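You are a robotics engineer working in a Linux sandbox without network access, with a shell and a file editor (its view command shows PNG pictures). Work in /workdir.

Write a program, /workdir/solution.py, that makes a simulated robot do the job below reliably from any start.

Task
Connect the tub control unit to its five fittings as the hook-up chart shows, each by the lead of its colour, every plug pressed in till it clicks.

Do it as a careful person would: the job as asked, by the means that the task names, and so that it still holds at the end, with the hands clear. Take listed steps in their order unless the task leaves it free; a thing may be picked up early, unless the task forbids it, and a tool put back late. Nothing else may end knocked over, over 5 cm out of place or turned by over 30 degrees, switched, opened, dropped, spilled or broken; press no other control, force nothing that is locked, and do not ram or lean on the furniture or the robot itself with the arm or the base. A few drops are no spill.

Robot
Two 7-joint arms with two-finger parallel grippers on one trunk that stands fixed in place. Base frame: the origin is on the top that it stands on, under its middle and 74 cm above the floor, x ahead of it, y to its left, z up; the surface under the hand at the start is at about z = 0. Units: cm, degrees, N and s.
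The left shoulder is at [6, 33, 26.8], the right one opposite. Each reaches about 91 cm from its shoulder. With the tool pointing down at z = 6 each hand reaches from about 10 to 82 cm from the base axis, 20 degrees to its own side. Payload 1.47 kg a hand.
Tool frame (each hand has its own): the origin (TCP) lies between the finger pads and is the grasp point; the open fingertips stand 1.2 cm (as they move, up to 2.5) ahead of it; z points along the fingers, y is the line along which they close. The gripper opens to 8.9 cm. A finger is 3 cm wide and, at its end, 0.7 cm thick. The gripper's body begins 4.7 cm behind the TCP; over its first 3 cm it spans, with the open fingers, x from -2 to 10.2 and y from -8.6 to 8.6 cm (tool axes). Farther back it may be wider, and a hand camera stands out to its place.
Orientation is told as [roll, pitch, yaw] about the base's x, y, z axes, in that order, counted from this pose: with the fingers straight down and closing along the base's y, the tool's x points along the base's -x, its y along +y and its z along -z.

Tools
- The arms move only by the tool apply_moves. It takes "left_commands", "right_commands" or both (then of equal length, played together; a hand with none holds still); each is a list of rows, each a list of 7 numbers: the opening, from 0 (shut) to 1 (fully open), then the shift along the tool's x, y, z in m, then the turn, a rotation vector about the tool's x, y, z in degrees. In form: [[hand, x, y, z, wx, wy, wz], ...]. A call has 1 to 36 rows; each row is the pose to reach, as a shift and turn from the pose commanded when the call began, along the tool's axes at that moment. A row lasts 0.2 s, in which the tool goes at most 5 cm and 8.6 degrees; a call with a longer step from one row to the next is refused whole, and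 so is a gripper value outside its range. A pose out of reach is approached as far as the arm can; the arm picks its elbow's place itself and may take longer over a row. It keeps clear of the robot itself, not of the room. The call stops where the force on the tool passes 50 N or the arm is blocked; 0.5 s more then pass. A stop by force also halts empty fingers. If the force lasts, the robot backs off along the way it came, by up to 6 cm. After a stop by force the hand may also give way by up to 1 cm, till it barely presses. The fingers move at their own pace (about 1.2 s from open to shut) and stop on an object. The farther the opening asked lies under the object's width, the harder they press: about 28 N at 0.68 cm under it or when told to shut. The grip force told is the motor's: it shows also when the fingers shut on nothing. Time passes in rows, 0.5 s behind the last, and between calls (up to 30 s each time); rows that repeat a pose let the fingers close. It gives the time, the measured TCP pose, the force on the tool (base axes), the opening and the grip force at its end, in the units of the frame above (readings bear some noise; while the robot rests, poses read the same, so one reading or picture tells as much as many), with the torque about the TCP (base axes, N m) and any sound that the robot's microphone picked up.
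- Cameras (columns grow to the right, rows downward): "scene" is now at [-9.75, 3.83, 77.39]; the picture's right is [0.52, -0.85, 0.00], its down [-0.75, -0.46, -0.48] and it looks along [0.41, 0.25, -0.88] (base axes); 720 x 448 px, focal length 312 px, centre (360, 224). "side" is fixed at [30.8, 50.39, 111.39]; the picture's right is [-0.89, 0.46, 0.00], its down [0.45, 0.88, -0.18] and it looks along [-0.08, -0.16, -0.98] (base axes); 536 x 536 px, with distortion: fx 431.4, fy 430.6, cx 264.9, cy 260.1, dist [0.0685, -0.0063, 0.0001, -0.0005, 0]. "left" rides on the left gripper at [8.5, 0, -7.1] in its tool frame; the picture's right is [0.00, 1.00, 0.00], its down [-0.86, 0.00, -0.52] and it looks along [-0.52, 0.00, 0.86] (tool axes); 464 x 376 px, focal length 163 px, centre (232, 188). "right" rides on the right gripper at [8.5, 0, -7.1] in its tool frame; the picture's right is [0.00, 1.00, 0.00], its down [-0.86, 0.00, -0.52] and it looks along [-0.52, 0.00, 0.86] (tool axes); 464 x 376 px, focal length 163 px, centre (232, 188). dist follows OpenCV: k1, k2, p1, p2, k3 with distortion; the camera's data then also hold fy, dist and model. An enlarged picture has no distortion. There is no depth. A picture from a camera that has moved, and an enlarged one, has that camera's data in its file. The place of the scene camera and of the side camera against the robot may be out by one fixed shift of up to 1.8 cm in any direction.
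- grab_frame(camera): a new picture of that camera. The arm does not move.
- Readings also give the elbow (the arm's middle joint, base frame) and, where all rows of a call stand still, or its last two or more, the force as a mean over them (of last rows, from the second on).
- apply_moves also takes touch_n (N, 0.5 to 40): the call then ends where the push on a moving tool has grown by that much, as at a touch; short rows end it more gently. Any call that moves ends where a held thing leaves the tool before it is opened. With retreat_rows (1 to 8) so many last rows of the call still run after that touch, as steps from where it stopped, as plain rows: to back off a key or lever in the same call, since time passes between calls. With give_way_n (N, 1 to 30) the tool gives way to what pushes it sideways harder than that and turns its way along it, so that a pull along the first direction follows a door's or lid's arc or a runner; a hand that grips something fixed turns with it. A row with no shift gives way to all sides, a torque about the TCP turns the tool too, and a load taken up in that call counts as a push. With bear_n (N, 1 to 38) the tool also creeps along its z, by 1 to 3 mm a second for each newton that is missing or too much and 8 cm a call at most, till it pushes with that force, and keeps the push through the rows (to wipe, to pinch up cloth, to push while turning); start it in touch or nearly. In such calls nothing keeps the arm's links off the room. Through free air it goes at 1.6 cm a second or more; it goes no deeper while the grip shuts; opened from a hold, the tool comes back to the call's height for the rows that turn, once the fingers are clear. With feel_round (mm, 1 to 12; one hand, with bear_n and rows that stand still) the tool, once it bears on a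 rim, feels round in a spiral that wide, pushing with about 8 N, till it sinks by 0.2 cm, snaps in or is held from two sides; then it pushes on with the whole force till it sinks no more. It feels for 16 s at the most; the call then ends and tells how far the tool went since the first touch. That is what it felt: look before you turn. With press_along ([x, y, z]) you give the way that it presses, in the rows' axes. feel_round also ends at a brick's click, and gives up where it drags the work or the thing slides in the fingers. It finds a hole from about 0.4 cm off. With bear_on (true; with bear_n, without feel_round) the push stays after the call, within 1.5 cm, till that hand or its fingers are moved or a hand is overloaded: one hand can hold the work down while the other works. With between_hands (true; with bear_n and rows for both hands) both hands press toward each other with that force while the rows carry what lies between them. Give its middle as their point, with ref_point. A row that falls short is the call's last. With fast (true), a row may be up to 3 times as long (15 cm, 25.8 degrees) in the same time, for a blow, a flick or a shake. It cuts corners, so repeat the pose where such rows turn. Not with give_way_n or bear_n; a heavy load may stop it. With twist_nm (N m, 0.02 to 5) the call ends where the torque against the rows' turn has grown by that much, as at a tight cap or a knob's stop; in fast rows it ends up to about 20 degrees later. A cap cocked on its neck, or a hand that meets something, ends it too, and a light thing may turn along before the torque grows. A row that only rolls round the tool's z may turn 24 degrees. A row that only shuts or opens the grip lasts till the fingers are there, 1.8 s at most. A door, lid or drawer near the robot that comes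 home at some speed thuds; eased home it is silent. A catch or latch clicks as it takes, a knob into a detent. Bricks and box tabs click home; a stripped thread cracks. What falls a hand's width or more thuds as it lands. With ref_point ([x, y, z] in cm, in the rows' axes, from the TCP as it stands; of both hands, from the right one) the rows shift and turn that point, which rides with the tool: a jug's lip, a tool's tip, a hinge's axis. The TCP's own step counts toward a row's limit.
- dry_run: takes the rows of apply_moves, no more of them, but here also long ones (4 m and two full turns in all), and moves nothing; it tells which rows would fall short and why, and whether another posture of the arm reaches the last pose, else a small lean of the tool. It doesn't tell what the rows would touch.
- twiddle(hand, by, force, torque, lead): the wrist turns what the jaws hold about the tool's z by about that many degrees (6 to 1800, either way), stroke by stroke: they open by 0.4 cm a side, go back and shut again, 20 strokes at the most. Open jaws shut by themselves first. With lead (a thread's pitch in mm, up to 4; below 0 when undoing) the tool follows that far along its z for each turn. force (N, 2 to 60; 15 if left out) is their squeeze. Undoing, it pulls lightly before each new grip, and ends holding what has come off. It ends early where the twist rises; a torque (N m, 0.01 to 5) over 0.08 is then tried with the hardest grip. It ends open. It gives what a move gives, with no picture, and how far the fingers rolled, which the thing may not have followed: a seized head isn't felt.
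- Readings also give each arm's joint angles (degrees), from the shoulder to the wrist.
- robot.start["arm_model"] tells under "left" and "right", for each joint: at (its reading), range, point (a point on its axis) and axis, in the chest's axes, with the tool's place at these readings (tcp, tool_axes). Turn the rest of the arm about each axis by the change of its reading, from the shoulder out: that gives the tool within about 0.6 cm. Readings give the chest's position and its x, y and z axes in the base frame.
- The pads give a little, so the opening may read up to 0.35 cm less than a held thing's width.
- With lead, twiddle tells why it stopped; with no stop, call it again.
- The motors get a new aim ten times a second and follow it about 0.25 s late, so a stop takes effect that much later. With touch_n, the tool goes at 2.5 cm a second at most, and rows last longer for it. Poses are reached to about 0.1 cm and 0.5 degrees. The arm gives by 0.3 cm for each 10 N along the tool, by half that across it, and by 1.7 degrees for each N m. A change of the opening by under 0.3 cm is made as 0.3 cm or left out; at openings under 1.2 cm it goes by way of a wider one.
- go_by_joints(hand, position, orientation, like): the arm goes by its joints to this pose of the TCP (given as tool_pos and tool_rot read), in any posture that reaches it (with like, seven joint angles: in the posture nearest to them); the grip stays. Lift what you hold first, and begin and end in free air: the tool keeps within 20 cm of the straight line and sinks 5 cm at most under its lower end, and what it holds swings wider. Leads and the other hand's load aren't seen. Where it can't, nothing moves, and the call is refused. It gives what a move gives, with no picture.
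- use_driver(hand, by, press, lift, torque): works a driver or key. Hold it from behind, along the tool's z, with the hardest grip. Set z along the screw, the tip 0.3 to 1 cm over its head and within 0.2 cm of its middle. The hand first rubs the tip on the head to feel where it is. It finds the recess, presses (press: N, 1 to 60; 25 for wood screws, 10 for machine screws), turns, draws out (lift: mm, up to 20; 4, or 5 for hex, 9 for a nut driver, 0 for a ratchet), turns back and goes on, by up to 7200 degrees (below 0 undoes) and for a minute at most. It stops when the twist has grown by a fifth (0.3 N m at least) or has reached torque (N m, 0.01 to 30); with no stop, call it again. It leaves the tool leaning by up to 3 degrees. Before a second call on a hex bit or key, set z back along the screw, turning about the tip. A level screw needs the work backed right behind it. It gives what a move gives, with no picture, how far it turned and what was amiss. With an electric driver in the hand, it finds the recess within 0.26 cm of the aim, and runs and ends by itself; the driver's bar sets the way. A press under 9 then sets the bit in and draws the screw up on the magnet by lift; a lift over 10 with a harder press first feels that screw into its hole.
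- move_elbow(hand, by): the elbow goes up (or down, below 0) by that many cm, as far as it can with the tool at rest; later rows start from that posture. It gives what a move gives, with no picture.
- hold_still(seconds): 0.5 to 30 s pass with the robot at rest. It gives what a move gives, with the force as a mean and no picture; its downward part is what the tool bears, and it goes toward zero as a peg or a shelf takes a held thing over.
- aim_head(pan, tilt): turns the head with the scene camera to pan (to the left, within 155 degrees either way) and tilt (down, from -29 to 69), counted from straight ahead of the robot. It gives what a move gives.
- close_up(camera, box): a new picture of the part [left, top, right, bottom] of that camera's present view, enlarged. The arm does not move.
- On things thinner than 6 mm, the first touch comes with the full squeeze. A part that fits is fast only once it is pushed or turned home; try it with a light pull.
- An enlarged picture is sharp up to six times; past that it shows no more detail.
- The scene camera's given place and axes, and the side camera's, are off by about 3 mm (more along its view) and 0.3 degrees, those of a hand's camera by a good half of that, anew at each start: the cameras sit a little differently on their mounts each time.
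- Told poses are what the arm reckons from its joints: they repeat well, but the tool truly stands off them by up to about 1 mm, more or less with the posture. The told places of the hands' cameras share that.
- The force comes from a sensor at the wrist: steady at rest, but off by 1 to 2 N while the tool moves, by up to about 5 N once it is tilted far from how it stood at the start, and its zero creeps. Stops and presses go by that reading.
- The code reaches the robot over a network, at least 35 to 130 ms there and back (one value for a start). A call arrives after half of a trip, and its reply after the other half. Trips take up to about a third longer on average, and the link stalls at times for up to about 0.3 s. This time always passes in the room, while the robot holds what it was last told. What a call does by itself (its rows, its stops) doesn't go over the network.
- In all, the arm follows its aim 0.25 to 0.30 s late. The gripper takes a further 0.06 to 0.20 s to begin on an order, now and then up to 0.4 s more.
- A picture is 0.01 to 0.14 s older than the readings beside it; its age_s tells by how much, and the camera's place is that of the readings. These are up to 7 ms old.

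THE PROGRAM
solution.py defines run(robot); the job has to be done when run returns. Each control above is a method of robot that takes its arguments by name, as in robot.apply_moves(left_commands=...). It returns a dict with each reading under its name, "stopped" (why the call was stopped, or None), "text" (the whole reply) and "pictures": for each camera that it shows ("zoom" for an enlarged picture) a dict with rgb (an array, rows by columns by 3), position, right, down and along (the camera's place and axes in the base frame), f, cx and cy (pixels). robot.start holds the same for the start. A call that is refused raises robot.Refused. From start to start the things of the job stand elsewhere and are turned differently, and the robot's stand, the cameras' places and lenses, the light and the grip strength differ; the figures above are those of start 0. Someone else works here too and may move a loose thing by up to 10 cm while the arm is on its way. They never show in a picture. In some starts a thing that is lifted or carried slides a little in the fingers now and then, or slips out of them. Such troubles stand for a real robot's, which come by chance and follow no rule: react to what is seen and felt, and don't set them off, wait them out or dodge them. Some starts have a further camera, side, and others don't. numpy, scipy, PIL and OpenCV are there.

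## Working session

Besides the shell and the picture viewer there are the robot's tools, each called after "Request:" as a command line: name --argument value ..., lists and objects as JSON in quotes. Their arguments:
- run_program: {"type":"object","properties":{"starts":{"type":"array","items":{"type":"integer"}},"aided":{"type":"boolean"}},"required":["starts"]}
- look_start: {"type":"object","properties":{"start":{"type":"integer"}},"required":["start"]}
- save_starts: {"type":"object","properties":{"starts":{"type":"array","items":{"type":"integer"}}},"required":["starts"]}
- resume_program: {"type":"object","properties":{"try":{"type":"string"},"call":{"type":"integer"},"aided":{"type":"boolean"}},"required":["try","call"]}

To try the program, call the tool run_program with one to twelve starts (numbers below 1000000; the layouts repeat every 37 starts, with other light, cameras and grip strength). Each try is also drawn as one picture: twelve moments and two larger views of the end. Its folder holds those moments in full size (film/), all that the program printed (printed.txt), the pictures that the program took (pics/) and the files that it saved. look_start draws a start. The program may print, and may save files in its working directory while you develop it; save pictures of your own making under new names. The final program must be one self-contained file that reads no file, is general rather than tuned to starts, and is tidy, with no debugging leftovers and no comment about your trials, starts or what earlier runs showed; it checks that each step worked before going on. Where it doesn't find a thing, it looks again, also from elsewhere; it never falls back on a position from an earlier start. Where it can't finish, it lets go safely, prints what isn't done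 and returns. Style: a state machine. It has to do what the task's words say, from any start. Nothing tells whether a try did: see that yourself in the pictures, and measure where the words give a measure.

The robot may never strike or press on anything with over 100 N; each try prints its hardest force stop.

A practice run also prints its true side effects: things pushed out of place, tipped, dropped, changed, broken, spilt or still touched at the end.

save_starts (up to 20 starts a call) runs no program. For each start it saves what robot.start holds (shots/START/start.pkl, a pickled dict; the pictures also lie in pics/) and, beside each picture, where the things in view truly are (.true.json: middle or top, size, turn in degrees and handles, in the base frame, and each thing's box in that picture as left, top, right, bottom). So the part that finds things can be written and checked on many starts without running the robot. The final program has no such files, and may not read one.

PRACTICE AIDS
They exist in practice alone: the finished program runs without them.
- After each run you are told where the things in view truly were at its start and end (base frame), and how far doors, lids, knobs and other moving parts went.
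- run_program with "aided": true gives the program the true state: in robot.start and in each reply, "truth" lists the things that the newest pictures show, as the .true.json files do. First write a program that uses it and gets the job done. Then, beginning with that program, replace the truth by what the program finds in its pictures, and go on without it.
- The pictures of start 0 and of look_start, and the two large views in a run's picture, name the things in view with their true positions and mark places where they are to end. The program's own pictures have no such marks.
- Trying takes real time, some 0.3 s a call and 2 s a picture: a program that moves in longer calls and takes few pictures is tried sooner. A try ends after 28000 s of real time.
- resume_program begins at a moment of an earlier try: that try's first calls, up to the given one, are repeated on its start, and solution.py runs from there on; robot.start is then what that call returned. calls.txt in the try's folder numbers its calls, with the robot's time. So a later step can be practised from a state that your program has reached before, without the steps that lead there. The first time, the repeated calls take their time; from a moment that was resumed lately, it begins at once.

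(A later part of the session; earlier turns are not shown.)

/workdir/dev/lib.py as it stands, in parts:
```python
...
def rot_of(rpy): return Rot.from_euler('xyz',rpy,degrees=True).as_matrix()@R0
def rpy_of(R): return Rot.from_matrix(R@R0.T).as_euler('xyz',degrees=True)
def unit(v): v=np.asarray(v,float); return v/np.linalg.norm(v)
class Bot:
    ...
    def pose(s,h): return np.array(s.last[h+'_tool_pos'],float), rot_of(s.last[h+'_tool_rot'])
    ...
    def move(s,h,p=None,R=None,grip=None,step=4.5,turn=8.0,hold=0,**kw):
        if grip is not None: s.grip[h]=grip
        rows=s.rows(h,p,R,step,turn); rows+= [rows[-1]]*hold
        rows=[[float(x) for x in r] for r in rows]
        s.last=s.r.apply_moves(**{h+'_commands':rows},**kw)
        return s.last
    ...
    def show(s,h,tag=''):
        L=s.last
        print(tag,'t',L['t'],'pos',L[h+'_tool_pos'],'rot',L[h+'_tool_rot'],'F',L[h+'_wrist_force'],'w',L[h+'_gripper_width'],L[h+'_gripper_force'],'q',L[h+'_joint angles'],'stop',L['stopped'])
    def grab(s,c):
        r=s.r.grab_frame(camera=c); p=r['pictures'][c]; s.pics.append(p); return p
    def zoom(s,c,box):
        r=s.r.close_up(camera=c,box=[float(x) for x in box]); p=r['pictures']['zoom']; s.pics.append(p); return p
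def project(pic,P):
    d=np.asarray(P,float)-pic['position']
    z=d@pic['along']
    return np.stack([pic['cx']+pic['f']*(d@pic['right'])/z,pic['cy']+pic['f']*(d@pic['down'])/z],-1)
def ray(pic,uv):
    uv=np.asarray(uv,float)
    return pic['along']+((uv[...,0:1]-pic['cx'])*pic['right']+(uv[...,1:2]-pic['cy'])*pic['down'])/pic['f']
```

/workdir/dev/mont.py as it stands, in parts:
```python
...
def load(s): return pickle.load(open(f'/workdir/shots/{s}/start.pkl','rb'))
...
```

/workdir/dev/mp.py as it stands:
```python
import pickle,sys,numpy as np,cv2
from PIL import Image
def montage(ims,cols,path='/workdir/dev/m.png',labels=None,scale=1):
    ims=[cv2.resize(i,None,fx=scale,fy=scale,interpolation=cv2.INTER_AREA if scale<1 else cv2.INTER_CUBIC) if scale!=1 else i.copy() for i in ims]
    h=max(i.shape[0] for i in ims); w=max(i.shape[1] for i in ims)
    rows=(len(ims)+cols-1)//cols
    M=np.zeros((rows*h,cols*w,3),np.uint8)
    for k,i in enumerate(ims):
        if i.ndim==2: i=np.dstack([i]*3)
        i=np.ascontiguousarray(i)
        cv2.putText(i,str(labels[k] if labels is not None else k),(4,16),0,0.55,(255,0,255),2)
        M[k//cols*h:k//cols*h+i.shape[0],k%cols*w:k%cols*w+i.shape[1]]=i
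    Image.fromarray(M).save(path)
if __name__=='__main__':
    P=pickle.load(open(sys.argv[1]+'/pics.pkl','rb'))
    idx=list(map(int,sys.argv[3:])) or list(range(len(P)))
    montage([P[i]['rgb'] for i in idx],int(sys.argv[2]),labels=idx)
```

View /workdir/dev/m.png

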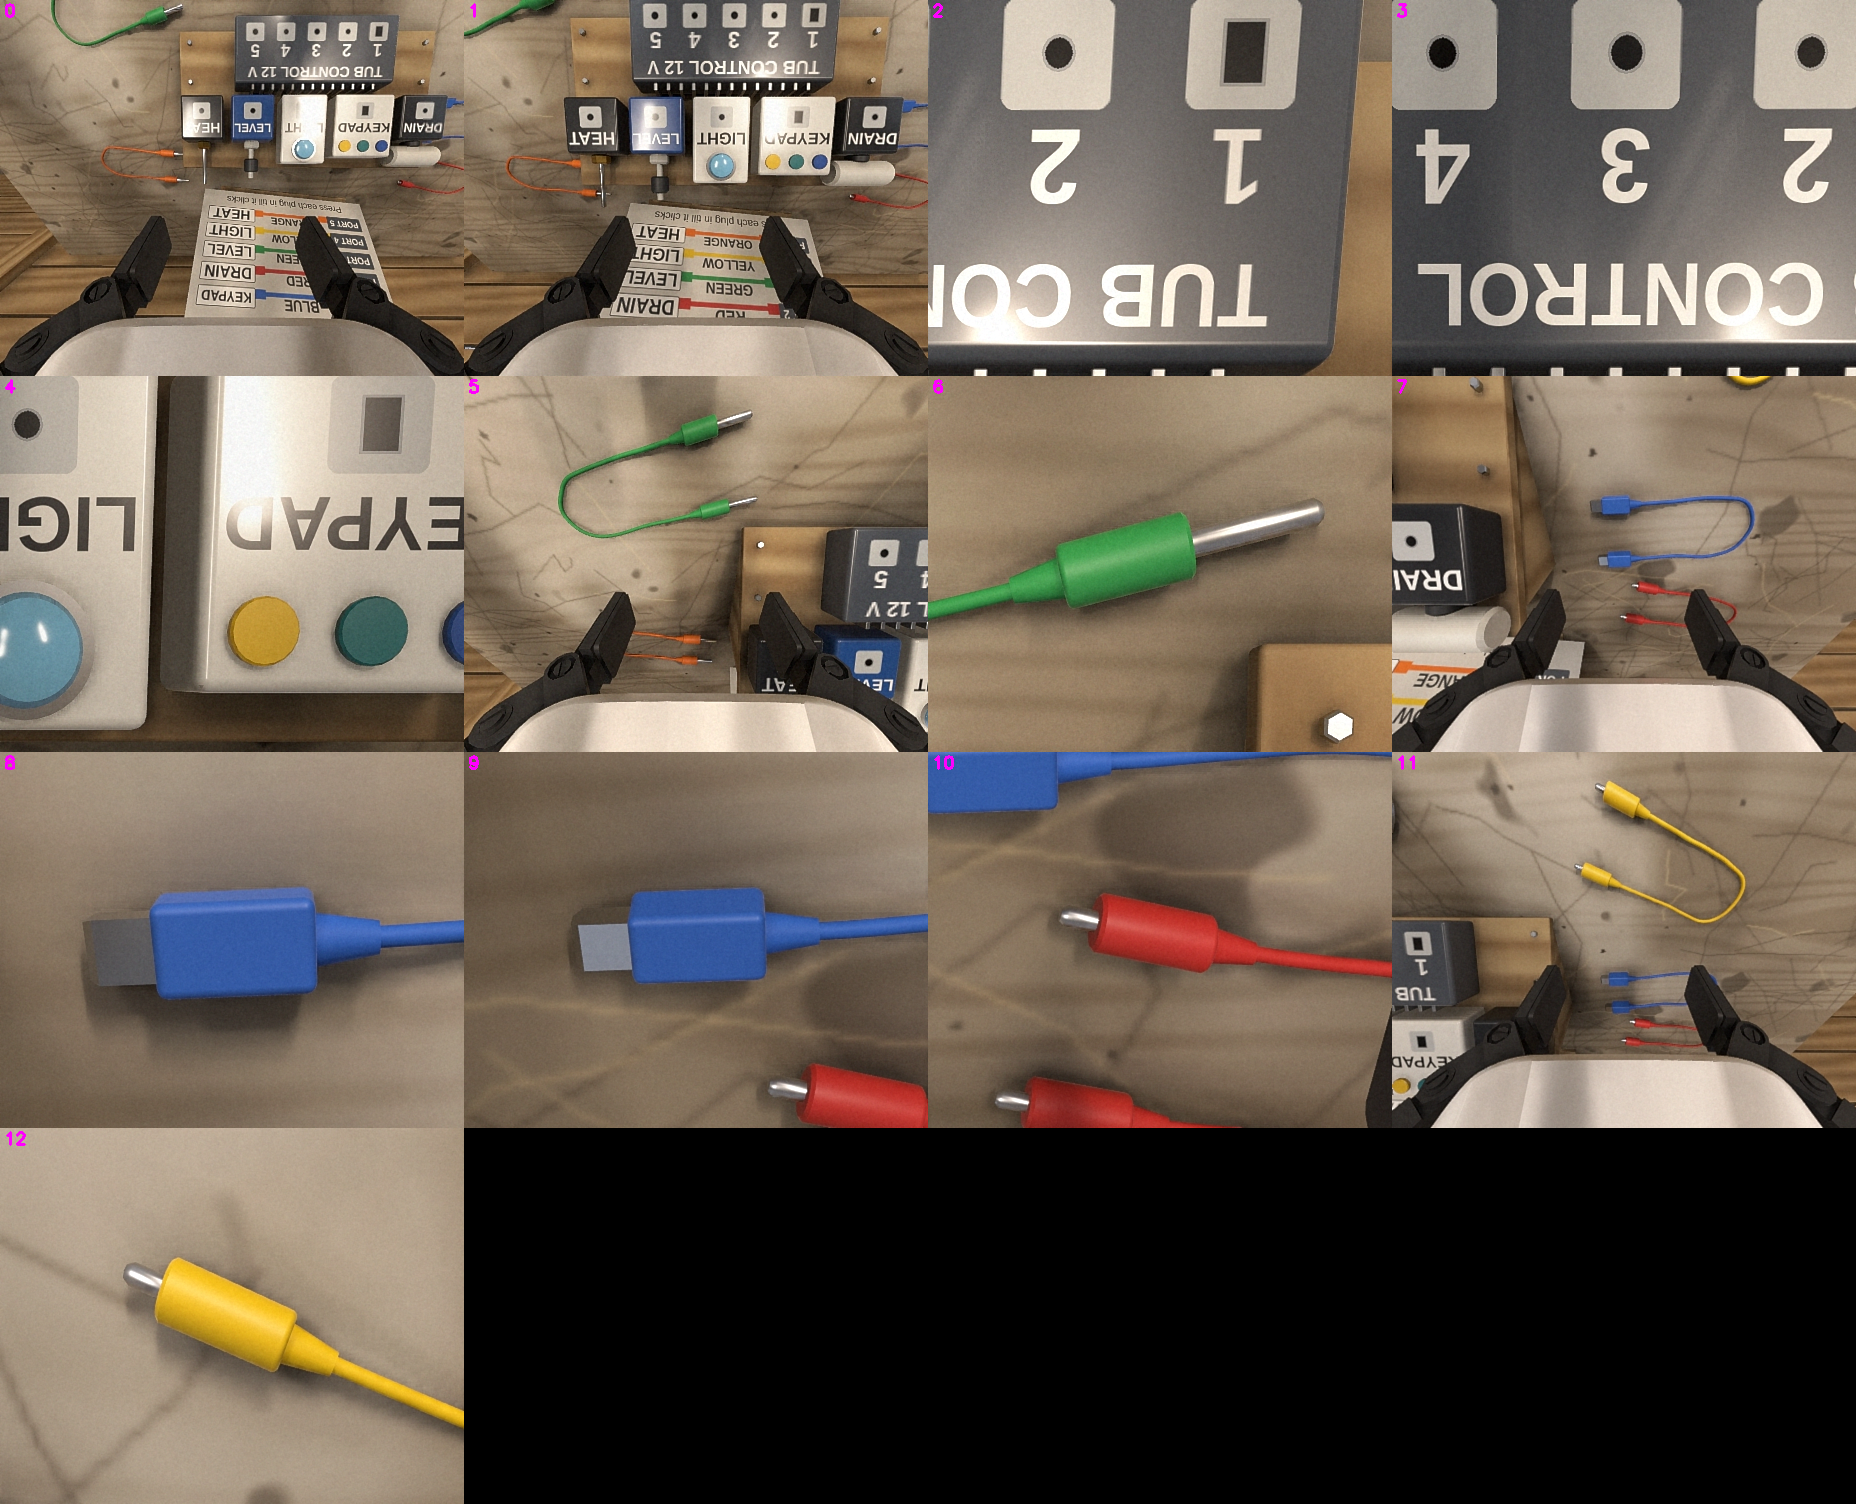

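```bash
cd /workdir; python3 - <<'E'
import sys; sys.path.insert(0,'dev')
from lib import *
P=pickle.load(open('runs/003_start0/pics.pkl','rb'))
print(len(P),[ (p['f'],p['position'].round(1).tolist()) for p in P])
def tri(obs):
    A=np.zeros((3,3));b=np.zeros(3)
    for pic,uv in obs:
        d=unit(ray(pic,uv)); M=np.eye(3)-np.outer(d,d); A+=M; b+=M@pic['position']
    return np.linalg.solve(A,b)
a=[(379,31),(348,31),(317,31),(286,31),(255,31),(424,110),(365,110),(303,110),(253,110),(201,110)]
b=[(814,16),(774,16),(734,16),(694,16),(654,16),(874,117),(798,117),(721,117),(656,117),(590,117)]
for x,y in zip(a,b):
    print(tri([(P[0],x),(P[1],(y[0]-464,y[1]))]).round(2))
E
```

```text
13 [(163.2, [27.4, 18.0, 37.0]), (163.2, [27.3, 26.0, 30.8]), (757.4, [27.4, 26.0, 30.9]), (757.4, [27.4, 25.9, 30.9]), (757.4, [27.4, 25.9, 30.9]), (163.2, [13.4, 4.0, 18.9]), (757.4, [13.4, 4.0, 18.9]), (163.2, [26.5, 60.0, 18.9]), (946.7, [26.5, 60.0, 18.9]), (946.7, [26.5, 60.0, 18.9]), (946.7, [26.5, 60.0, 19.0]), (163.2, [11.8, 59.9, 19.0]), (757.4, [11.8, 59.9, 19.0])]
[20.13 39.22  4.92]
[20.19 34.63  5.13]
[20.22 30.11  5.28]
[20.25 25.65  5.39]
[20.27 21.21  5.47]
[30.01 46.69 10.04]
[30.02 37.81 10.11]
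[30.14 28.94  9.17]
[30.07 21.13  9.87]
[30.07 13.29  9.9 ]
```

```bash
cd /workdir; cat > solution.py <<'E'
import sys,os
sys.path.insert(0,'/workdir/dev')
from lib import *
S=[[20.13,39.22,5.2],[20.19,34.63,5.2],[20.22,30.11,5.28],[20.25,25.65,5.3],[20.27,21.21,5.3],[30.01,46.69,10.0],[30.02,37.81,10],[30.14,28.94,10],[30.07,21.13,10],[30.07,13.29,10]]
def run(robot):
    b=Bot(robot); obs=[]
    def look(h):
        b.last=robot.hold_still(seconds=0.8); b.show(h)
        b.grab(h); full=b.pics[-1]
        for i,P in enumerate(S):
            u,v=project(full,P)
            if 30<u<434 and 25<v<215:
                z=b.zoom(h,[u-30,v-24,u+30,v+24]); obs.append((h,i,z,b.pose(h)))
    for p,r in (([30,18,30],[0,0,0]),([29,24,24],[0,0,0]),([26,8,24],[0,0,40]),([36,14,24],[0,-15,60])):
        b.move('right',p,rot_of(r)); look('right')
    b.move('right',[30,-10,30],rot_of([0,0,0]))
    b.move('left',[35,55,30],rot_of([0,0,0])); look('left')
    b.move('left',[30,45,26],rot_of([0,0,-30])); look('left')
    b.move('left',[31,32,26],rot_of([0,0,-60])); look('left')
    pickle.dump(b.pics,open('pics.pkl','wb')); pickle.dump(obs,open('obs.pkl','wb'))
E
```

```text
(no output)
```

Request:
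run_program --starts '[0]'

```text
start 0: the program ran to its end; ended at 31 s after 79 calls; force stops 0; side effects: none; picture: runs/004_start0/film.png
truly, at the start (base frame, cm): red lead middle [47.4, 72.2, 0.3]; red plug middle [41.7, 63.5, 0.7], turned 166.0 degrees; red plug middle [48.2, 61.8, 0.7], turned 166.0 degrees; blue lead middle [33.0, 69.2, 0.3]; blue plug middle [30.0, 59.0, 0.8], turned -178.0 degrees; blue plug middle [36.8, 59.3, 0.8], turned -178.0 degrees; yellow lead middle [15.7, 67.5, 0.3]; yellow plug middle [8.6, 59.8, 0.7], turned 156.0 degrees; yellow plug middle [14.8, 57.1, 0.7], turned 156.0 degrees; green lead middle [16.9, -4.7, 0.3]; green plug middle [10.9, 5.1, 0.8], turned 14.0 degrees; green plug middle [17.5, 6.8, 0.8], turned 14.0 degrees; orange lead middle [42.8, -7.1, 0.3]; orange plug middle [40.3, 4.0, 0.8], turned -4.0 degrees; orange plug middle [47.1, 3.5, 0.8], turned -4.0 degrees; hook-up chart middle [60.0, 30.8, 13.4], turned -97.0 degrees
truly, at the end (base frame, cm): red lead middle [47.4, 72.2, 0.3]; red plug middle [41.7, 63.5, 0.7], turned 166.0 degrees; red plug middle [48.2, 61.8, 0.7], turned 166.0 degrees; blue lead middle [33.0, 69.2, 0.3]; blue plug middle [30.0, 59.0, 0.8], turned -178.0 degrees; blue plug middle [36.8, 59.3, 0.8], turned -178.0 degrees; yellow lead middle [15.7, 67.5, 0.3]; yellow plug middle [8.6, 59.8, 0.7], turned 156.0 degrees; yellow plug middle [14.8, 57.1, 0.7], turned 156.0 degrees; green lead middle [16.9, -4.7, 0.3]; green plug middle [10.9, 5.1, 0.8], turned 14.0 degrees; green plug middle [17.5, 6.8, 0.8], turned 14.0 degrees; orange lead middle [42.8, -7.1, 0.3]; orange plug middle [40.3, 4.0, 0.8], turned -4.0 degrees; orange plug middle [47.1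, 3.5, 0.8], turned -4.0 degrees; hook-up chart middle [60.0, 30.8, 13.4], turned -97.0 degrees
 t 2.8 pos [29.97, 17.95, 30.02] rot [0.0, 0.0, 0.0] F [0.1, -0.1, 0.1] w 8.88 0.1 q [54.2, 17.4, 12.9, 83.4, -3.9, 79.7, -112.7] stop None
 t 6.5 pos [28.98, 24.04, 23.96] rot [0.0, 0.0, 0.0] F [0.0, 0.0, -0.1] w 8.88 0.1 q [58.2, 29.6, 13.8, 75.7, -7.0, 75.5, -108.0] stop None
 t 11.0 pos [26.02, 8.03, 24.0] rot [0.2, 0.0, 39.8] F [-0.1, 0.0, 0.0] w 8.88 0.0 q [45.8, -3.1, 17.8, 118.3, 1.2, 64.6, -156.8] stop None
 t 14.9 pos [35.95, 14.04, 24.03] rot [-0.4, -14.8, 60.4] F [-0.1, -0.1, 0.1] w 8.88 0.1 q [4.2, 10.4, 56.1, 112.1, -11.7, 47.6, -174.8] stop None
 t 22.1 pos [35.01, 55.0, 30.0] rot [0.0, 0.0, 0.0] F [-0.1, 0.1, -0.2] w 8.88 0.0 q [-71.4, -25.9, 28.0, 126.8, 12.2, 76.7, 131.4] stop None
 t 26.0 pos [29.97, 44.99, 25.99] rot [-0.2, -0.1, -29.9] F [-0.1, 0.3, 0.0] w 8.88 0.0 q [-56.8, -46.5, 22.7, 146.6, 16.7, 78.3, 105.8] stop None
 t 29.9 pos [30.97, 32.0, 25.97] rot [0.3, 0.1, -60.1] F [0.0, -0.1, -0.3] w 8.88 0.1 q [-37.8, -54.9, 28.5, 148.5, 23.0, 83.2, 96.6] stop None
```

```bash
cd /workdir; python3 - <<'E'
import sys; sys.path.insert(0,'dev')
from lib import *
from mp import montage
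from scipy.optimize import least_squares
obs=pickle.load(open('runs/004_start0/obs.pkl','rb'))
def hole(pic):
    g=cv2.GaussianBlur(cv2.cvtColor(pic['rgb'],cv2.COLOR_RGB2GRAY),(0,0),1.2)
    best=None
    for thr in range(60,200,10):
        n,lab,st,c=cv2.connectedComponentsWithStats((g<thr).astype(np.uint8))
        for i in range(1,n):
            x,y,w,h,a=st[i]
            if a<200 or a>6000 or x==0 or y==0 or x+w>=464 or y+h>=376: continue
            m=(lab==i).astype(np.uint8); cnt=cv2.findContours(m,0,2)[0][0]
            if a/max(cv2.contourArea(cv2.convexHull(cnt)),1)<0.95: continue
            d=np.hypot(c[i][0]-232,c[i][1]-188)
            if d<70:
                ring=(cv2.dilate(m,np.ones((21,21),np.uint8))-cv2.dilate(m,np.ones((13,13),np.uint8)))>0
                mid=(np.median(g[ring])+np.median(g[m>0]))/2
                sc=abs(thr-mid)
                if best is None or sc<best[0]: best=(sc,c[i]+0.5,cv2.minAreaRect(cnt))
    return best
O=[]
for h,i,z,pose in obs:
    r=hole(z)
    if r: O.append((h,i,z,pose,r[1],r[2]))
print(len(obs),len(O))
for hand in ('right','left'):
  Q=[]
  for i in range(10):
    A=np.zeros((3,3));b=np.zeros(3);n=0
    oo=[o for o in O if o[1]==i and o[0]==hand]
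    if len(oo)<2: continue
    for o in oo:
        d=unit(ray(o[2],o[4])); M=np.eye(3)-np.outer(d,d); A+=M; b+=M@o[2]['position']
    X=np.linalg.solve(A,b)
    res=[np.linalg.norm(project(o[2],X)-o[4])/o[2]['f']*np.linalg.norm(X-o[2]['position']) for o in oo]
    sz=[np.round(np.array(sorted(o[5][1]))/o[2]['f']*((X-o[2]['position'])@o[2]['along']),2).tolist() for o in oo]
    print(hand,i,X.round(2),np.round(res,2),sz)
for o in obs[:1]+obs[-1:]:
    p,R=o[3]; print(o[0],(R.T@(o[2]['position']-p)).round(2),(R.T@o[2]['along']).round(4),(R.T@o[2]['right']).round(4))
montage([o[2]['rgb'] for o in obs if o[1] in(0,6,7)][:12],6,scale=0.6)
E
```

```text
57 55
right 0 [20.22 39.02  5.29] [0.07 0.12 0.17] [[0.93, 1.46], [0.93, 1.47], [0.46, 1.61]]
right 1 [20.23 34.58  5.31] [0.07 0.11 0.06 0.19] [[0.69, 0.71], [0.64, 0.69], [0.48, 0.67], [0.31, 0.72]]
right 2 [20.24 30.13  5.32] [0.07 0.1  0.05 0.19] [[0.74, 0.79], [0.75, 0.8], [0.57, 0.7], [0.4, 0.86]]
right 3 [20.25 25.7   5.31] [0.07 0.1  0.05 0.2 ] [[0.67, 0.7], [0.66, 0.68], [0.5, 0.66], [0.38, 0.79]]
right 4 [20.26 21.26  5.3 ] [0.08 0.1  0.05 0.22] [[0.76, 0.77], [0.76, 0.78], [0.63, 0.73], [0.46, 0.92]]
right 5 [29.91 46.42 10.48] [0. 0.] [[0.62, 0.66], [0.6, 0.67]]
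right 6 [29.97 37.73 10.35] [0.01 0.01] [[0.91, 1.39], [0.91, 1.35]]
right 7 [30.13 28.94  9.87] [0.05 0.08 0.12] [[0.66, 0.7], [0.64, 0.66], [0.38, 0.68]]
right 8 [30.14 21.08  9.84] [0.06 0.08 0.12] [[0.73, 0.77], [0.75, 0.77], [0.52, 0.79]]
right 9 [30.16 13.35  9.92] [0.05 0.06 0.03] [[0.76, 0.76], [0.74, 0.78], [0.7, 0.7]]
left 0 [20.69 38.64  4.68] [0.07 0.05 0.08] [[0.92, 1.49], [0.86, 1.45], [1.02, 1.42]]
left 1 [20.69 34.19  4.67] [0.09 0.04 0.08] [[0.65, 0.73], [0.56, 0.69], [0.53, 0.73]]
left 2 [20.68 29.75  4.66] [0.12 0.05 0.09] [[0.73, 0.81], [0.63, 0.76], [0.62, 0.79]]
left 3 [20.69 25.3   4.66] [0.14 0.05 0.08] [[0.65, 0.73], [0.53, 0.68], [0.53, 0.64]]
left 4 [20.69 20.96  4.82] [0.07 0.06] [[0.61, 0.75], [0.53, 0.76]]
left 5 [30.59 46.61  9.27] [0.02 0.02] [[0.65, 0.68], [0.64, 0.66]]
left 6 [30.54 37.61  9.23] [0.07 0.05 0.03] [[0.92, 1.41], [0.93, 1.35], [1.0, 1.35]]
left 7 [30.57 28.51  9.24] [0.08 0.05 0.06] [[0.65, 0.67], [0.56, 0.65], [0.58, 0.67]]
right [ 8.62 -0.04 -7.  ] [-5.168e-01 -6.000e-04  8.561e-01] [6.0e-04 1.0e+00 1.1e-03]
left [ 8.39 -0.08 -6.97] [-5.181e-01 -4.000e-04  8.554e-01] [-7.e-04  1.e+00  2.e-04]
```

View /workdir/dev/m.png

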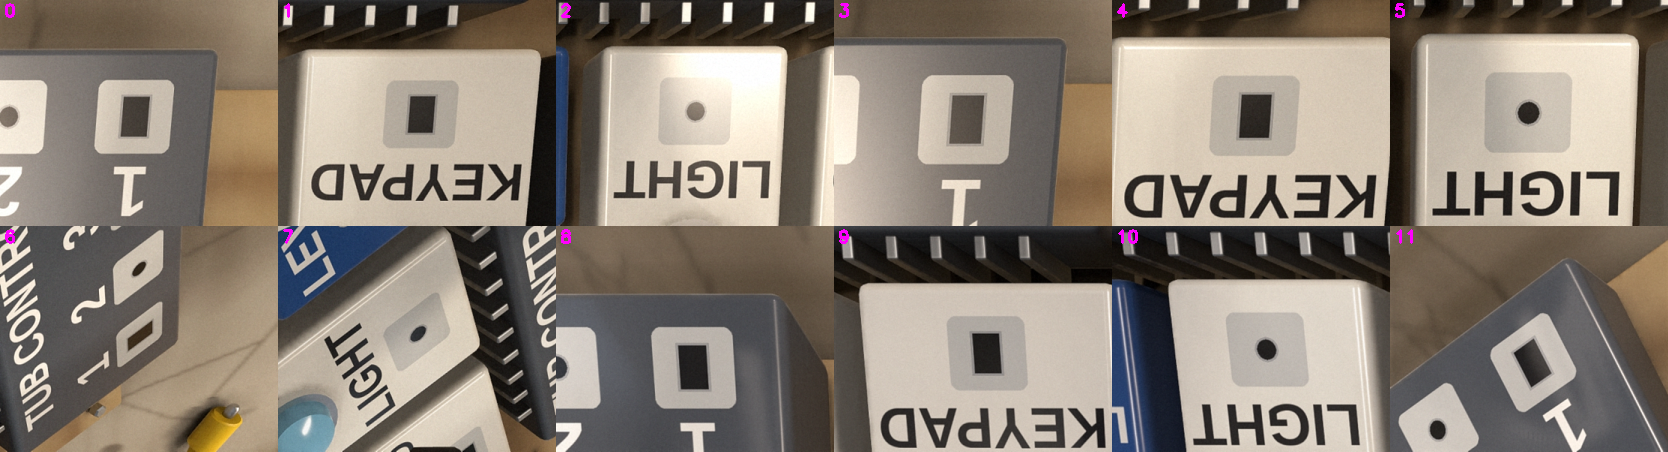

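```bash
cd /workdir; cat > dev/ba0.py <<'E'
import sys; sys.path.insert(0,'dev')
from lib import *
from scipy.optimize import least_squares
obs=pickle.load(open('runs/004_start0/obs.pkl','rb'))
def hole(pic):
    g=cv2.GaussianBlur(cv2.cvtColor(pic['rgb'],cv2.COLOR_RGB2GRAY),(0,0),1.2)
    best=None
    for thr in range(60,200,10):
        n,lab,st,c=cv2.connectedComponentsWithStats((g<thr).astype(np.uint8))
        for i in range(1,n):
            x,y,w,h,a=st[i]
            if a<200 or a>6000 or x==0 or y==0 or x+w>=464 or y+h>=376: continue
            m=(lab==i).astype(np.uint8); cnt=cv2.findContours(m,0,2)[0][0]
            if a/max(cv2.contourArea(cv2.convexHull(cnt)),1)<0.95: continue
            d=np.hypot(c[i][0]-232,c[i][1]-188)
            if d<70:
                ring=(cv2.dilate(m,np.ones((21,21),np.uint8))-cv2.dilate(m,np.ones((13,13),np.uint8)))>0
                mid=(np.median(g[ring])+np.median(g[m>0]))/2
                sc=abs(thr-mid)
                if best is None or sc<best[0]: best=(sc,c[i]+0.5,cv2.minAreaRect(cnt))
    return best
O=[]
for h,i,z,pose in obs:
    r=hole(z)
    if r: O.append((h,i,z,pose,r[1],r[2]))
S=np.array([[20.13,39.22,5.2],[20.19,34.63,5.2],[20.22,30.11,5.28],[20.25,25.65,5.3],[20.27,21.21,5.3],[30.01,46.69,10.0],[30.02,37.81,10],[30.14,28.94,10],[30.07,21.13,10],[30.07,13.29,10]])
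def res(x,pr=1):
    X=x[:30].reshape(10,3); out=[]
    for h,i,z,pose,uv,_ in O:
        c=x[30:36] if h=='right' else x[36:42]
        C=np.stack([z['right'],z['down'],z['along']],1)
        q=Rot.from_rotvec(np.radians(c[3:])).apply(C.T@(X[i]-z['position'])+c[:3])
        out+=list((np.array([z['cx'],z['cy']])+z['f']*q[:2]/q[2]-uv)/z['f']*q[2]/0.04)
    return np.r_[out,x[30:]/0.2]
r=least_squares(res,np.r_[S.ravel(),np.zeros(12)])
X=r.x[:30].reshape(10,3); print(X.round(2)); print(r.x[30:].reshape(2,6).round(2)); e=r.fun[:-12].reshape(-1,2)*0.04
print('rms',e.std(), np.abs(e).max())
cov=np.linalg.inv(r.jac.T@r.jac); print(np.sqrt(np.diag(cov))[[0,1,2,21,22,23,30,31,32,33,34,35]].round(3))
c=X.mean(0); U,s,V=np.linalg.svd(X-c); n=V[2]*np.sign(V[2][2]); print('n',n,np.degrees(np.arccos(n[2])))
u=unit(X[4]-X[0]); v=np.cross(n,u); print(u,v)
print(((X-X[2])@np.stack([u,v,n],1)).round(2))
k=None
for o,ee in zip(O,e):
    if k is None or np.abs(o[3][0]-k).max()>1: k=o[3][0]; print(); print(o[0],k,end=' ')
    print(ee.round(2),end='')
E
python3 dev/ba0.py
```

```text
[[20.54 38.77  5.42]
 [20.53 34.38  5.41]
 [20.52 29.98  5.41]
 [20.52 25.58  5.41]
 [20.51 21.19  5.4 ]
 [30.33 46.65  9.98]
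 [30.3  37.76  9.96]
 [30.31 28.76  9.97]
 [30.3  20.97  9.96]
 [30.29 13.27  9.95]]
[[ 0.06 -0.05 -0.2   0.11  0.17 -0.11]
 [ 0.03 -0.1   0.44 -0.08  0.08 -0.06]]
rms 0.01250837193557037 0.06974085828540978
[0.03  0.025 0.092 0.031 0.028 0.095 0.047 0.08  0.08  0.084 0.084 0.061]
n [-4.22313915e-01 -9.10861712e-05  9.06449639e-01] 24.98076169085597
[-1.58426853e-03 -9.99998310e-01 -9.32277390e-04] [ 0.90644819 -0.00182977  0.42231306]
[[-8.790e+00  1.000e-02  0.000e+00]
 [-4.400e+00  0.000e+00 -0.000e+00]
 [ 0.000e+00  0.000e+00  0.000e+00]
 [ 4.400e+00  1.000e-02  0.000e+00]
 [ 8.790e+00  1.000e-02  0.000e+00]
 [-1.669e+01  1.078e+01  0.000e+00]
 [-7.800e+00  1.077e+01 -0.000e+00]
 [ 1.190e+00  1.080e+01  0.000e+00]
 [ 8.990e+00  1.080e+01  0.000e+00]
 [ 1.669e+01  1.080e+01  0.000e+00]]

right [29.97 17.95 30.02] [0.02 0.01][0.01 0.01][0.   0.01][0.   0.01][0.   0.01][0.   0.01][ 0.   -0.01][0.   0.01][-0.    0.02][-0.02  0.01]
right [28.98 24.04 23.96] [ 0. -0.][-0.01 -0.  ][ 0.   -0.01][-0.   -0.01][-0.   -0.01][-0.01 -0.  ][-0.01 -0.02][-0.01 -0.  ][-0. -0.][ 0.01 -0.01]
right [26.02  8.03 24.  ] [-0.    0.01][0.   0.01][0.   0.01][0.   0.01][0.01 0.  ]
right [35.95 14.04 24.03] [-0.01 -0.02][-0.01 -0.01][-0.01 -0.01][-0.   -0.01][ 0.   -0.01][ 0. -0.][ 0.01 -0.  ]
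left [35.01 55.   30.  ] [ 0.   -0.01][ 0.01 -0.01][ 0.01 -0.01][ 0.01 -0.01][ 0.01 -0.01][ 0.   -0.03][ 0.   -0.01]
left [29.97 44.99 25.99] [-0.    0.01][-0.01  0.01][-0.01  0.01][-0.    0.01][0.   0.01][-0.  0.][0.06 0.07][0.01 0.01]
left [30.97 32.   25.97] [-0.01 -0.  ][-0.01 -0.01][-0. -0.][-0.01 -0.01][ 0.   -0.01][-0.03 -0.01][-0.   -0.01][-0.01 -0.01]
```

```bash
cd /workdir; cat >> dev/lib.py <<'E'
UP=np.array([0,0,1.])
PIN={'red':1.,'yellow':1.,'blue':1.3,'green':3.,'orange':3.}
def tool_for(p,e,gam):
    """plug axis p (toward the tip), e: unit, across p, toward the gripper; camera on the cord's side"""
    g=np.radians(gam); z=np.cos(g)*p-np.sin(g)*e; x=-np.sin(g)*p-np.cos(g)*e
    return np.stack([x,np.cross(z,x),z],1)
def truth_plugs(rep,col):
    out=[]
    for t in rep['truth'] if isinstance(rep['truth'],list) else rep['truth']['things']:
        if t['name']==col+' plug':
            a=np.radians(t['yaw']); p=np.array([-np.sin(a),np.cos(a),0]); L=PIN[col]+4.2
            out.append((np.array(t['centre'])+p*(L/2-PIN[col]),p))
    return out
E
cat > solution.py <<'E'
import sys,os
sys.path.insert(0,'/workdir/dev')
from lib import *
def run(robot):
    b=Bot(robot)
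    print(type(robot.start['truth']), str(robot.start['truth'])[:300])
    b.move('right',[35,-15,35],rot_of([0,0,0]))
    F,p=truth_plugs(robot.start,'blue')[0]; F[2]=0.75
    R=tool_for(p,UP,70)
    x,z=R[:,0],R[:,2]
    front=F-0.25*p   # front corner's place along p
    tcp=front-(2.5*z-1.5*x); tcp[2]=0.15-(2.5*z+1.5*x)[2]
    print(tcp,rpy_of(R))
    b.move('left',tcp+[0,0,20],R,grip=0.4,hold=2); b.show('left')
    b.move('left',tcp-8*z,R,hold=3); b.show('left'); b.grab('left')
    b.move('left',tcp,R,step=1,hold=2,touch_n=5); b.show('left'); b.grab('left')
    r=b.move('left',None,None,grip=0.0,hold=2); b.show('left'); b.grab('left'); print(r['text'])
    b.move('left',tcp+[0,0,15],R,step=2); b.show('left'); b.grab('side')
    b.move('left',tcp+[0,0,45],R,step=2); b.show('left'); b.grab('side')
    b.move('left',[36,20,52],R,step=2); b.show('left'); b.grab('left')
    Rr=tool_for(-UP,np.array([0,-1.,0]),70)
    b.move('right',[36,5,24],Rr); b.show('right')
    for k in range(3):
        b.grab('right'); b.last=robot.hold_still(seconds=0.5)
    b.grab('scene'); b.grab('side')
    pickle.dump(b.pics,open('pics.pkl','wb'))
E
```

```text
(no output)
```

Request:
run_program --starts '[0]' --aided true

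```text
start 0: the program ran to its end; ended at 32 s after 23 calls; force stops 0; side effects: ctl blue lead a is still touched; picture: runs/005_start0/film.png
truly, at the start (base frame, cm): red lead middle [47.4, 72.2, 0.3]; red plug middle [41.7, 63.5, 0.7], turned 166.0 degrees; red plug middle [48.2, 61.8, 0.7], turned 166.0 degrees; blue lead middle [33.0, 69.2, 0.3]; blue plug middle [30.0, 59.0, 0.8], turned -178.0 degrees; blue plug middle [36.8, 59.3, 0.8], turned -178.0 degrees; yellow lead middle [15.7, 67.5, 0.3]; yellow plug middle [8.6, 59.8, 0.7], turned 156.0 degrees; yellow plug middle [14.8, 57.1, 0.7], turned 156.0 degrees; green lead middle [16.9, -4.7, 0.3]; green plug middle [10.9, 5.1, 0.8], turned 14.0 degrees; green plug middle [17.5, 6.8, 0.8], turned 14.0 degrees; orange lead middle [42.8, -7.1, 0.3]; orange plug middle [40.3, 4.0, 0.8], turned -4.0 degrees; orange plug middle [47.1, 3.5, 0.8], turned -4.0 degrees; hook-up chart middle [60.0, 30.8, 13.4], turned -97.0 degrees
truly, at the end (base frame, cm): red lead middle [47.4, 72.2, 0.3]; red plug middle [41.7, 63.5, 0.7], turned 166.0 degrees; red plug middle [48.2, 61.8, 0.7], turned 166.0 degrees; blue lead middle [35.6, 25.4, 36.5]; blue plug middle [36.1, 18.9, 49.8], turned -178.0 degrees; blue plug middle [38.1, 25.1, 19.0], turned -12.0 degrees; yellow lead middle [15.7, 67.5, 0.3]; yellow plug middle [8.6, 59.8, 0.7], turned 156.0 degrees; yellow plug middle [14.8, 57.1, 0.7], turned 156.0 degrees; green lead middle [16.9, -4.7, 0.3]; green plug middle [10.9, 5.1, 0.8], turned 14.0 degrees; green plug middle [17.5, 6.8, 0.8], turned 14.0 degrees; orange lead middle [42.8, -7.1, 0.3]; orange plug middle [40.3, 4.0, 0.8], turned -4.0 degrees; orange plug middle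 [47.1, 3.5, 0.8], turned -4.0 degrees; hook-up chart middle [60.0, 30.8, 13.4], turned -97.0 degrees
<class 'list'> [{'name': 'red lead', 'centre': [47.4, 72.2, 0.3], 'corners': [[46.7, 78.3, 0.2], [42.3, 65.8, 0.7], [48.8, 64.1, 0.7], [50.7, 77.0, 0.2]], 'top_z': 0.7}, {'name': 'red plug', 'centre': [41.7, 63.5, 0.7], 'size': [1.5, 1.5, 5.2], 'yaw': 166.0, 'tilt': 90, 'foot_top_z': [0.0, 1.5]}, {'name': 'red plu
[29.96284637 60.06394077  3.01226177] [-6.36110936e-15 -2.00000000e+01 -8.80000000e+01]
 t 5.2 pos [29.98, 59.99, 23.02] rot [-0.1, -20.0, -88.0] F [-0.3, -0.3, 0.3] w 3.52 0.2 q [-61.2, -7.9, 5.1, 124.0, 12.3, 80.6, 31.9] stop None
 t 7.1 pos [29.83, 62.82, 10.48] rot [-0.1, -20.0, -88.0] F [-0.1, -0.1, 0.5] w 3.52 0.0 q [-60.6, 6.3, 3.3, 129.9, 12.4, 61.0, 27.1] stop None
 t 11.4 pos [30.0, 60.1, 3.01] rot [-0.1, -20.0, -88.0] F [-0.2, -0.1, 0.3] w 3.52 0.1 q [-62.8, 12.9, 8.4, 136.9, 13.9, 47.2, 26.7] stop None
 t 13.4 pos [30.0, 60.11, 3.02] rot [-0.1, -20.0, -88.0] F [0.1, 0.1, 0.5] w 1.68 28.0 q [-62.8, 12.9, 8.4, 136.9, 13.9, 47.2, 26.7] stop None
t: 13.4
left_tool_pos: [30.0, 60.11, 3.02]
left_tool_rot: [-0.1, -20.0, -88.0]
left_wrist_force: [0.1, 0.1, 0.5]
left_mean force: [-0.01, -0.06, 0.4]
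left_moment: [-0.01, 0.02, -0.01]
left_gripper_width: 1.68
left_gripper_force: 28.0
left_joint angles: [-62.8, 12.9, 8.4, 136.9, 13.9, 47.2, 26.7]
left_elbow: [12.0, 43.0, 54.21]
right_tool_pos: [34.99, -15.02, 34.99]
right_tool_rot: [0.0, 0.0, 0.0]
right_wrist_force: [0.2, 0.1, -0.1]
right_mean force: [0.17, 0.03, 0.0]
right_moment: [-0.02, 0.04, 0.01]
right_gripper_width: 8.88
right_gripper_force: 0.1
right_joint angles: [37.0, -26.5, -4.0, 122.1, -1.8, 84.3, -146.4]
right_elbow: [-0.5, -38.28, 55.42]
left joints allow a turn about the tool's z of: [250.0, -150.0]
chest position: [0.0, -0.01, 26.8]
chest axes: [[1.0, 0.0, 0.0], [0.0, 1.0, 0.0], [0.0, 0.0, 1.0]]
head pan, tilt: [31.5, 61.6]
 t 15.8 pos [29.92, 60.07, 18.09] rot [0.3, -20.2, -88.1] F [-0.4, 0.0, -0.1] w 1.68 27.6 q [-62.1, -4.9, 6.1, 129.2, 13.1, 72.5, 30.1] stop None
 t 19.6 pos [29.94, 59.9, 47.99] rot [0.1, -19.7, -88.0] F [-0.1, -0.1, -0.1] w 1.68 28.7 q [-59.5, -1.8, 2.1, 75.7, 13.1, 121.8, 40.0] stop None
 t 24.5 pos [36.03, 20.04, 52.04] rot [0.2, -20.1, -87.9] F [-0.5, 0.0, 0.1] w 1.68 27.7 q [-54.7, -33.1, 32.3, 91.4, 41.4, 119.8, 84.6] stop None
 t 28.1 pos [36.0, 5.03, 23.98] rot [0.2, 70.1, -89.8] F [0.0, 0.3, -0.1] w 8.88 0.2 q [43.4, -9.9, -8.9, 145.7, 99.9, 50.8, -133.7] stop None
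```

```bash
cd /workdir; python3 dev/mp.py runs/005_start0 4 0 2 3 4 5 6 7 8 9 10
```

```text
(no output)
```

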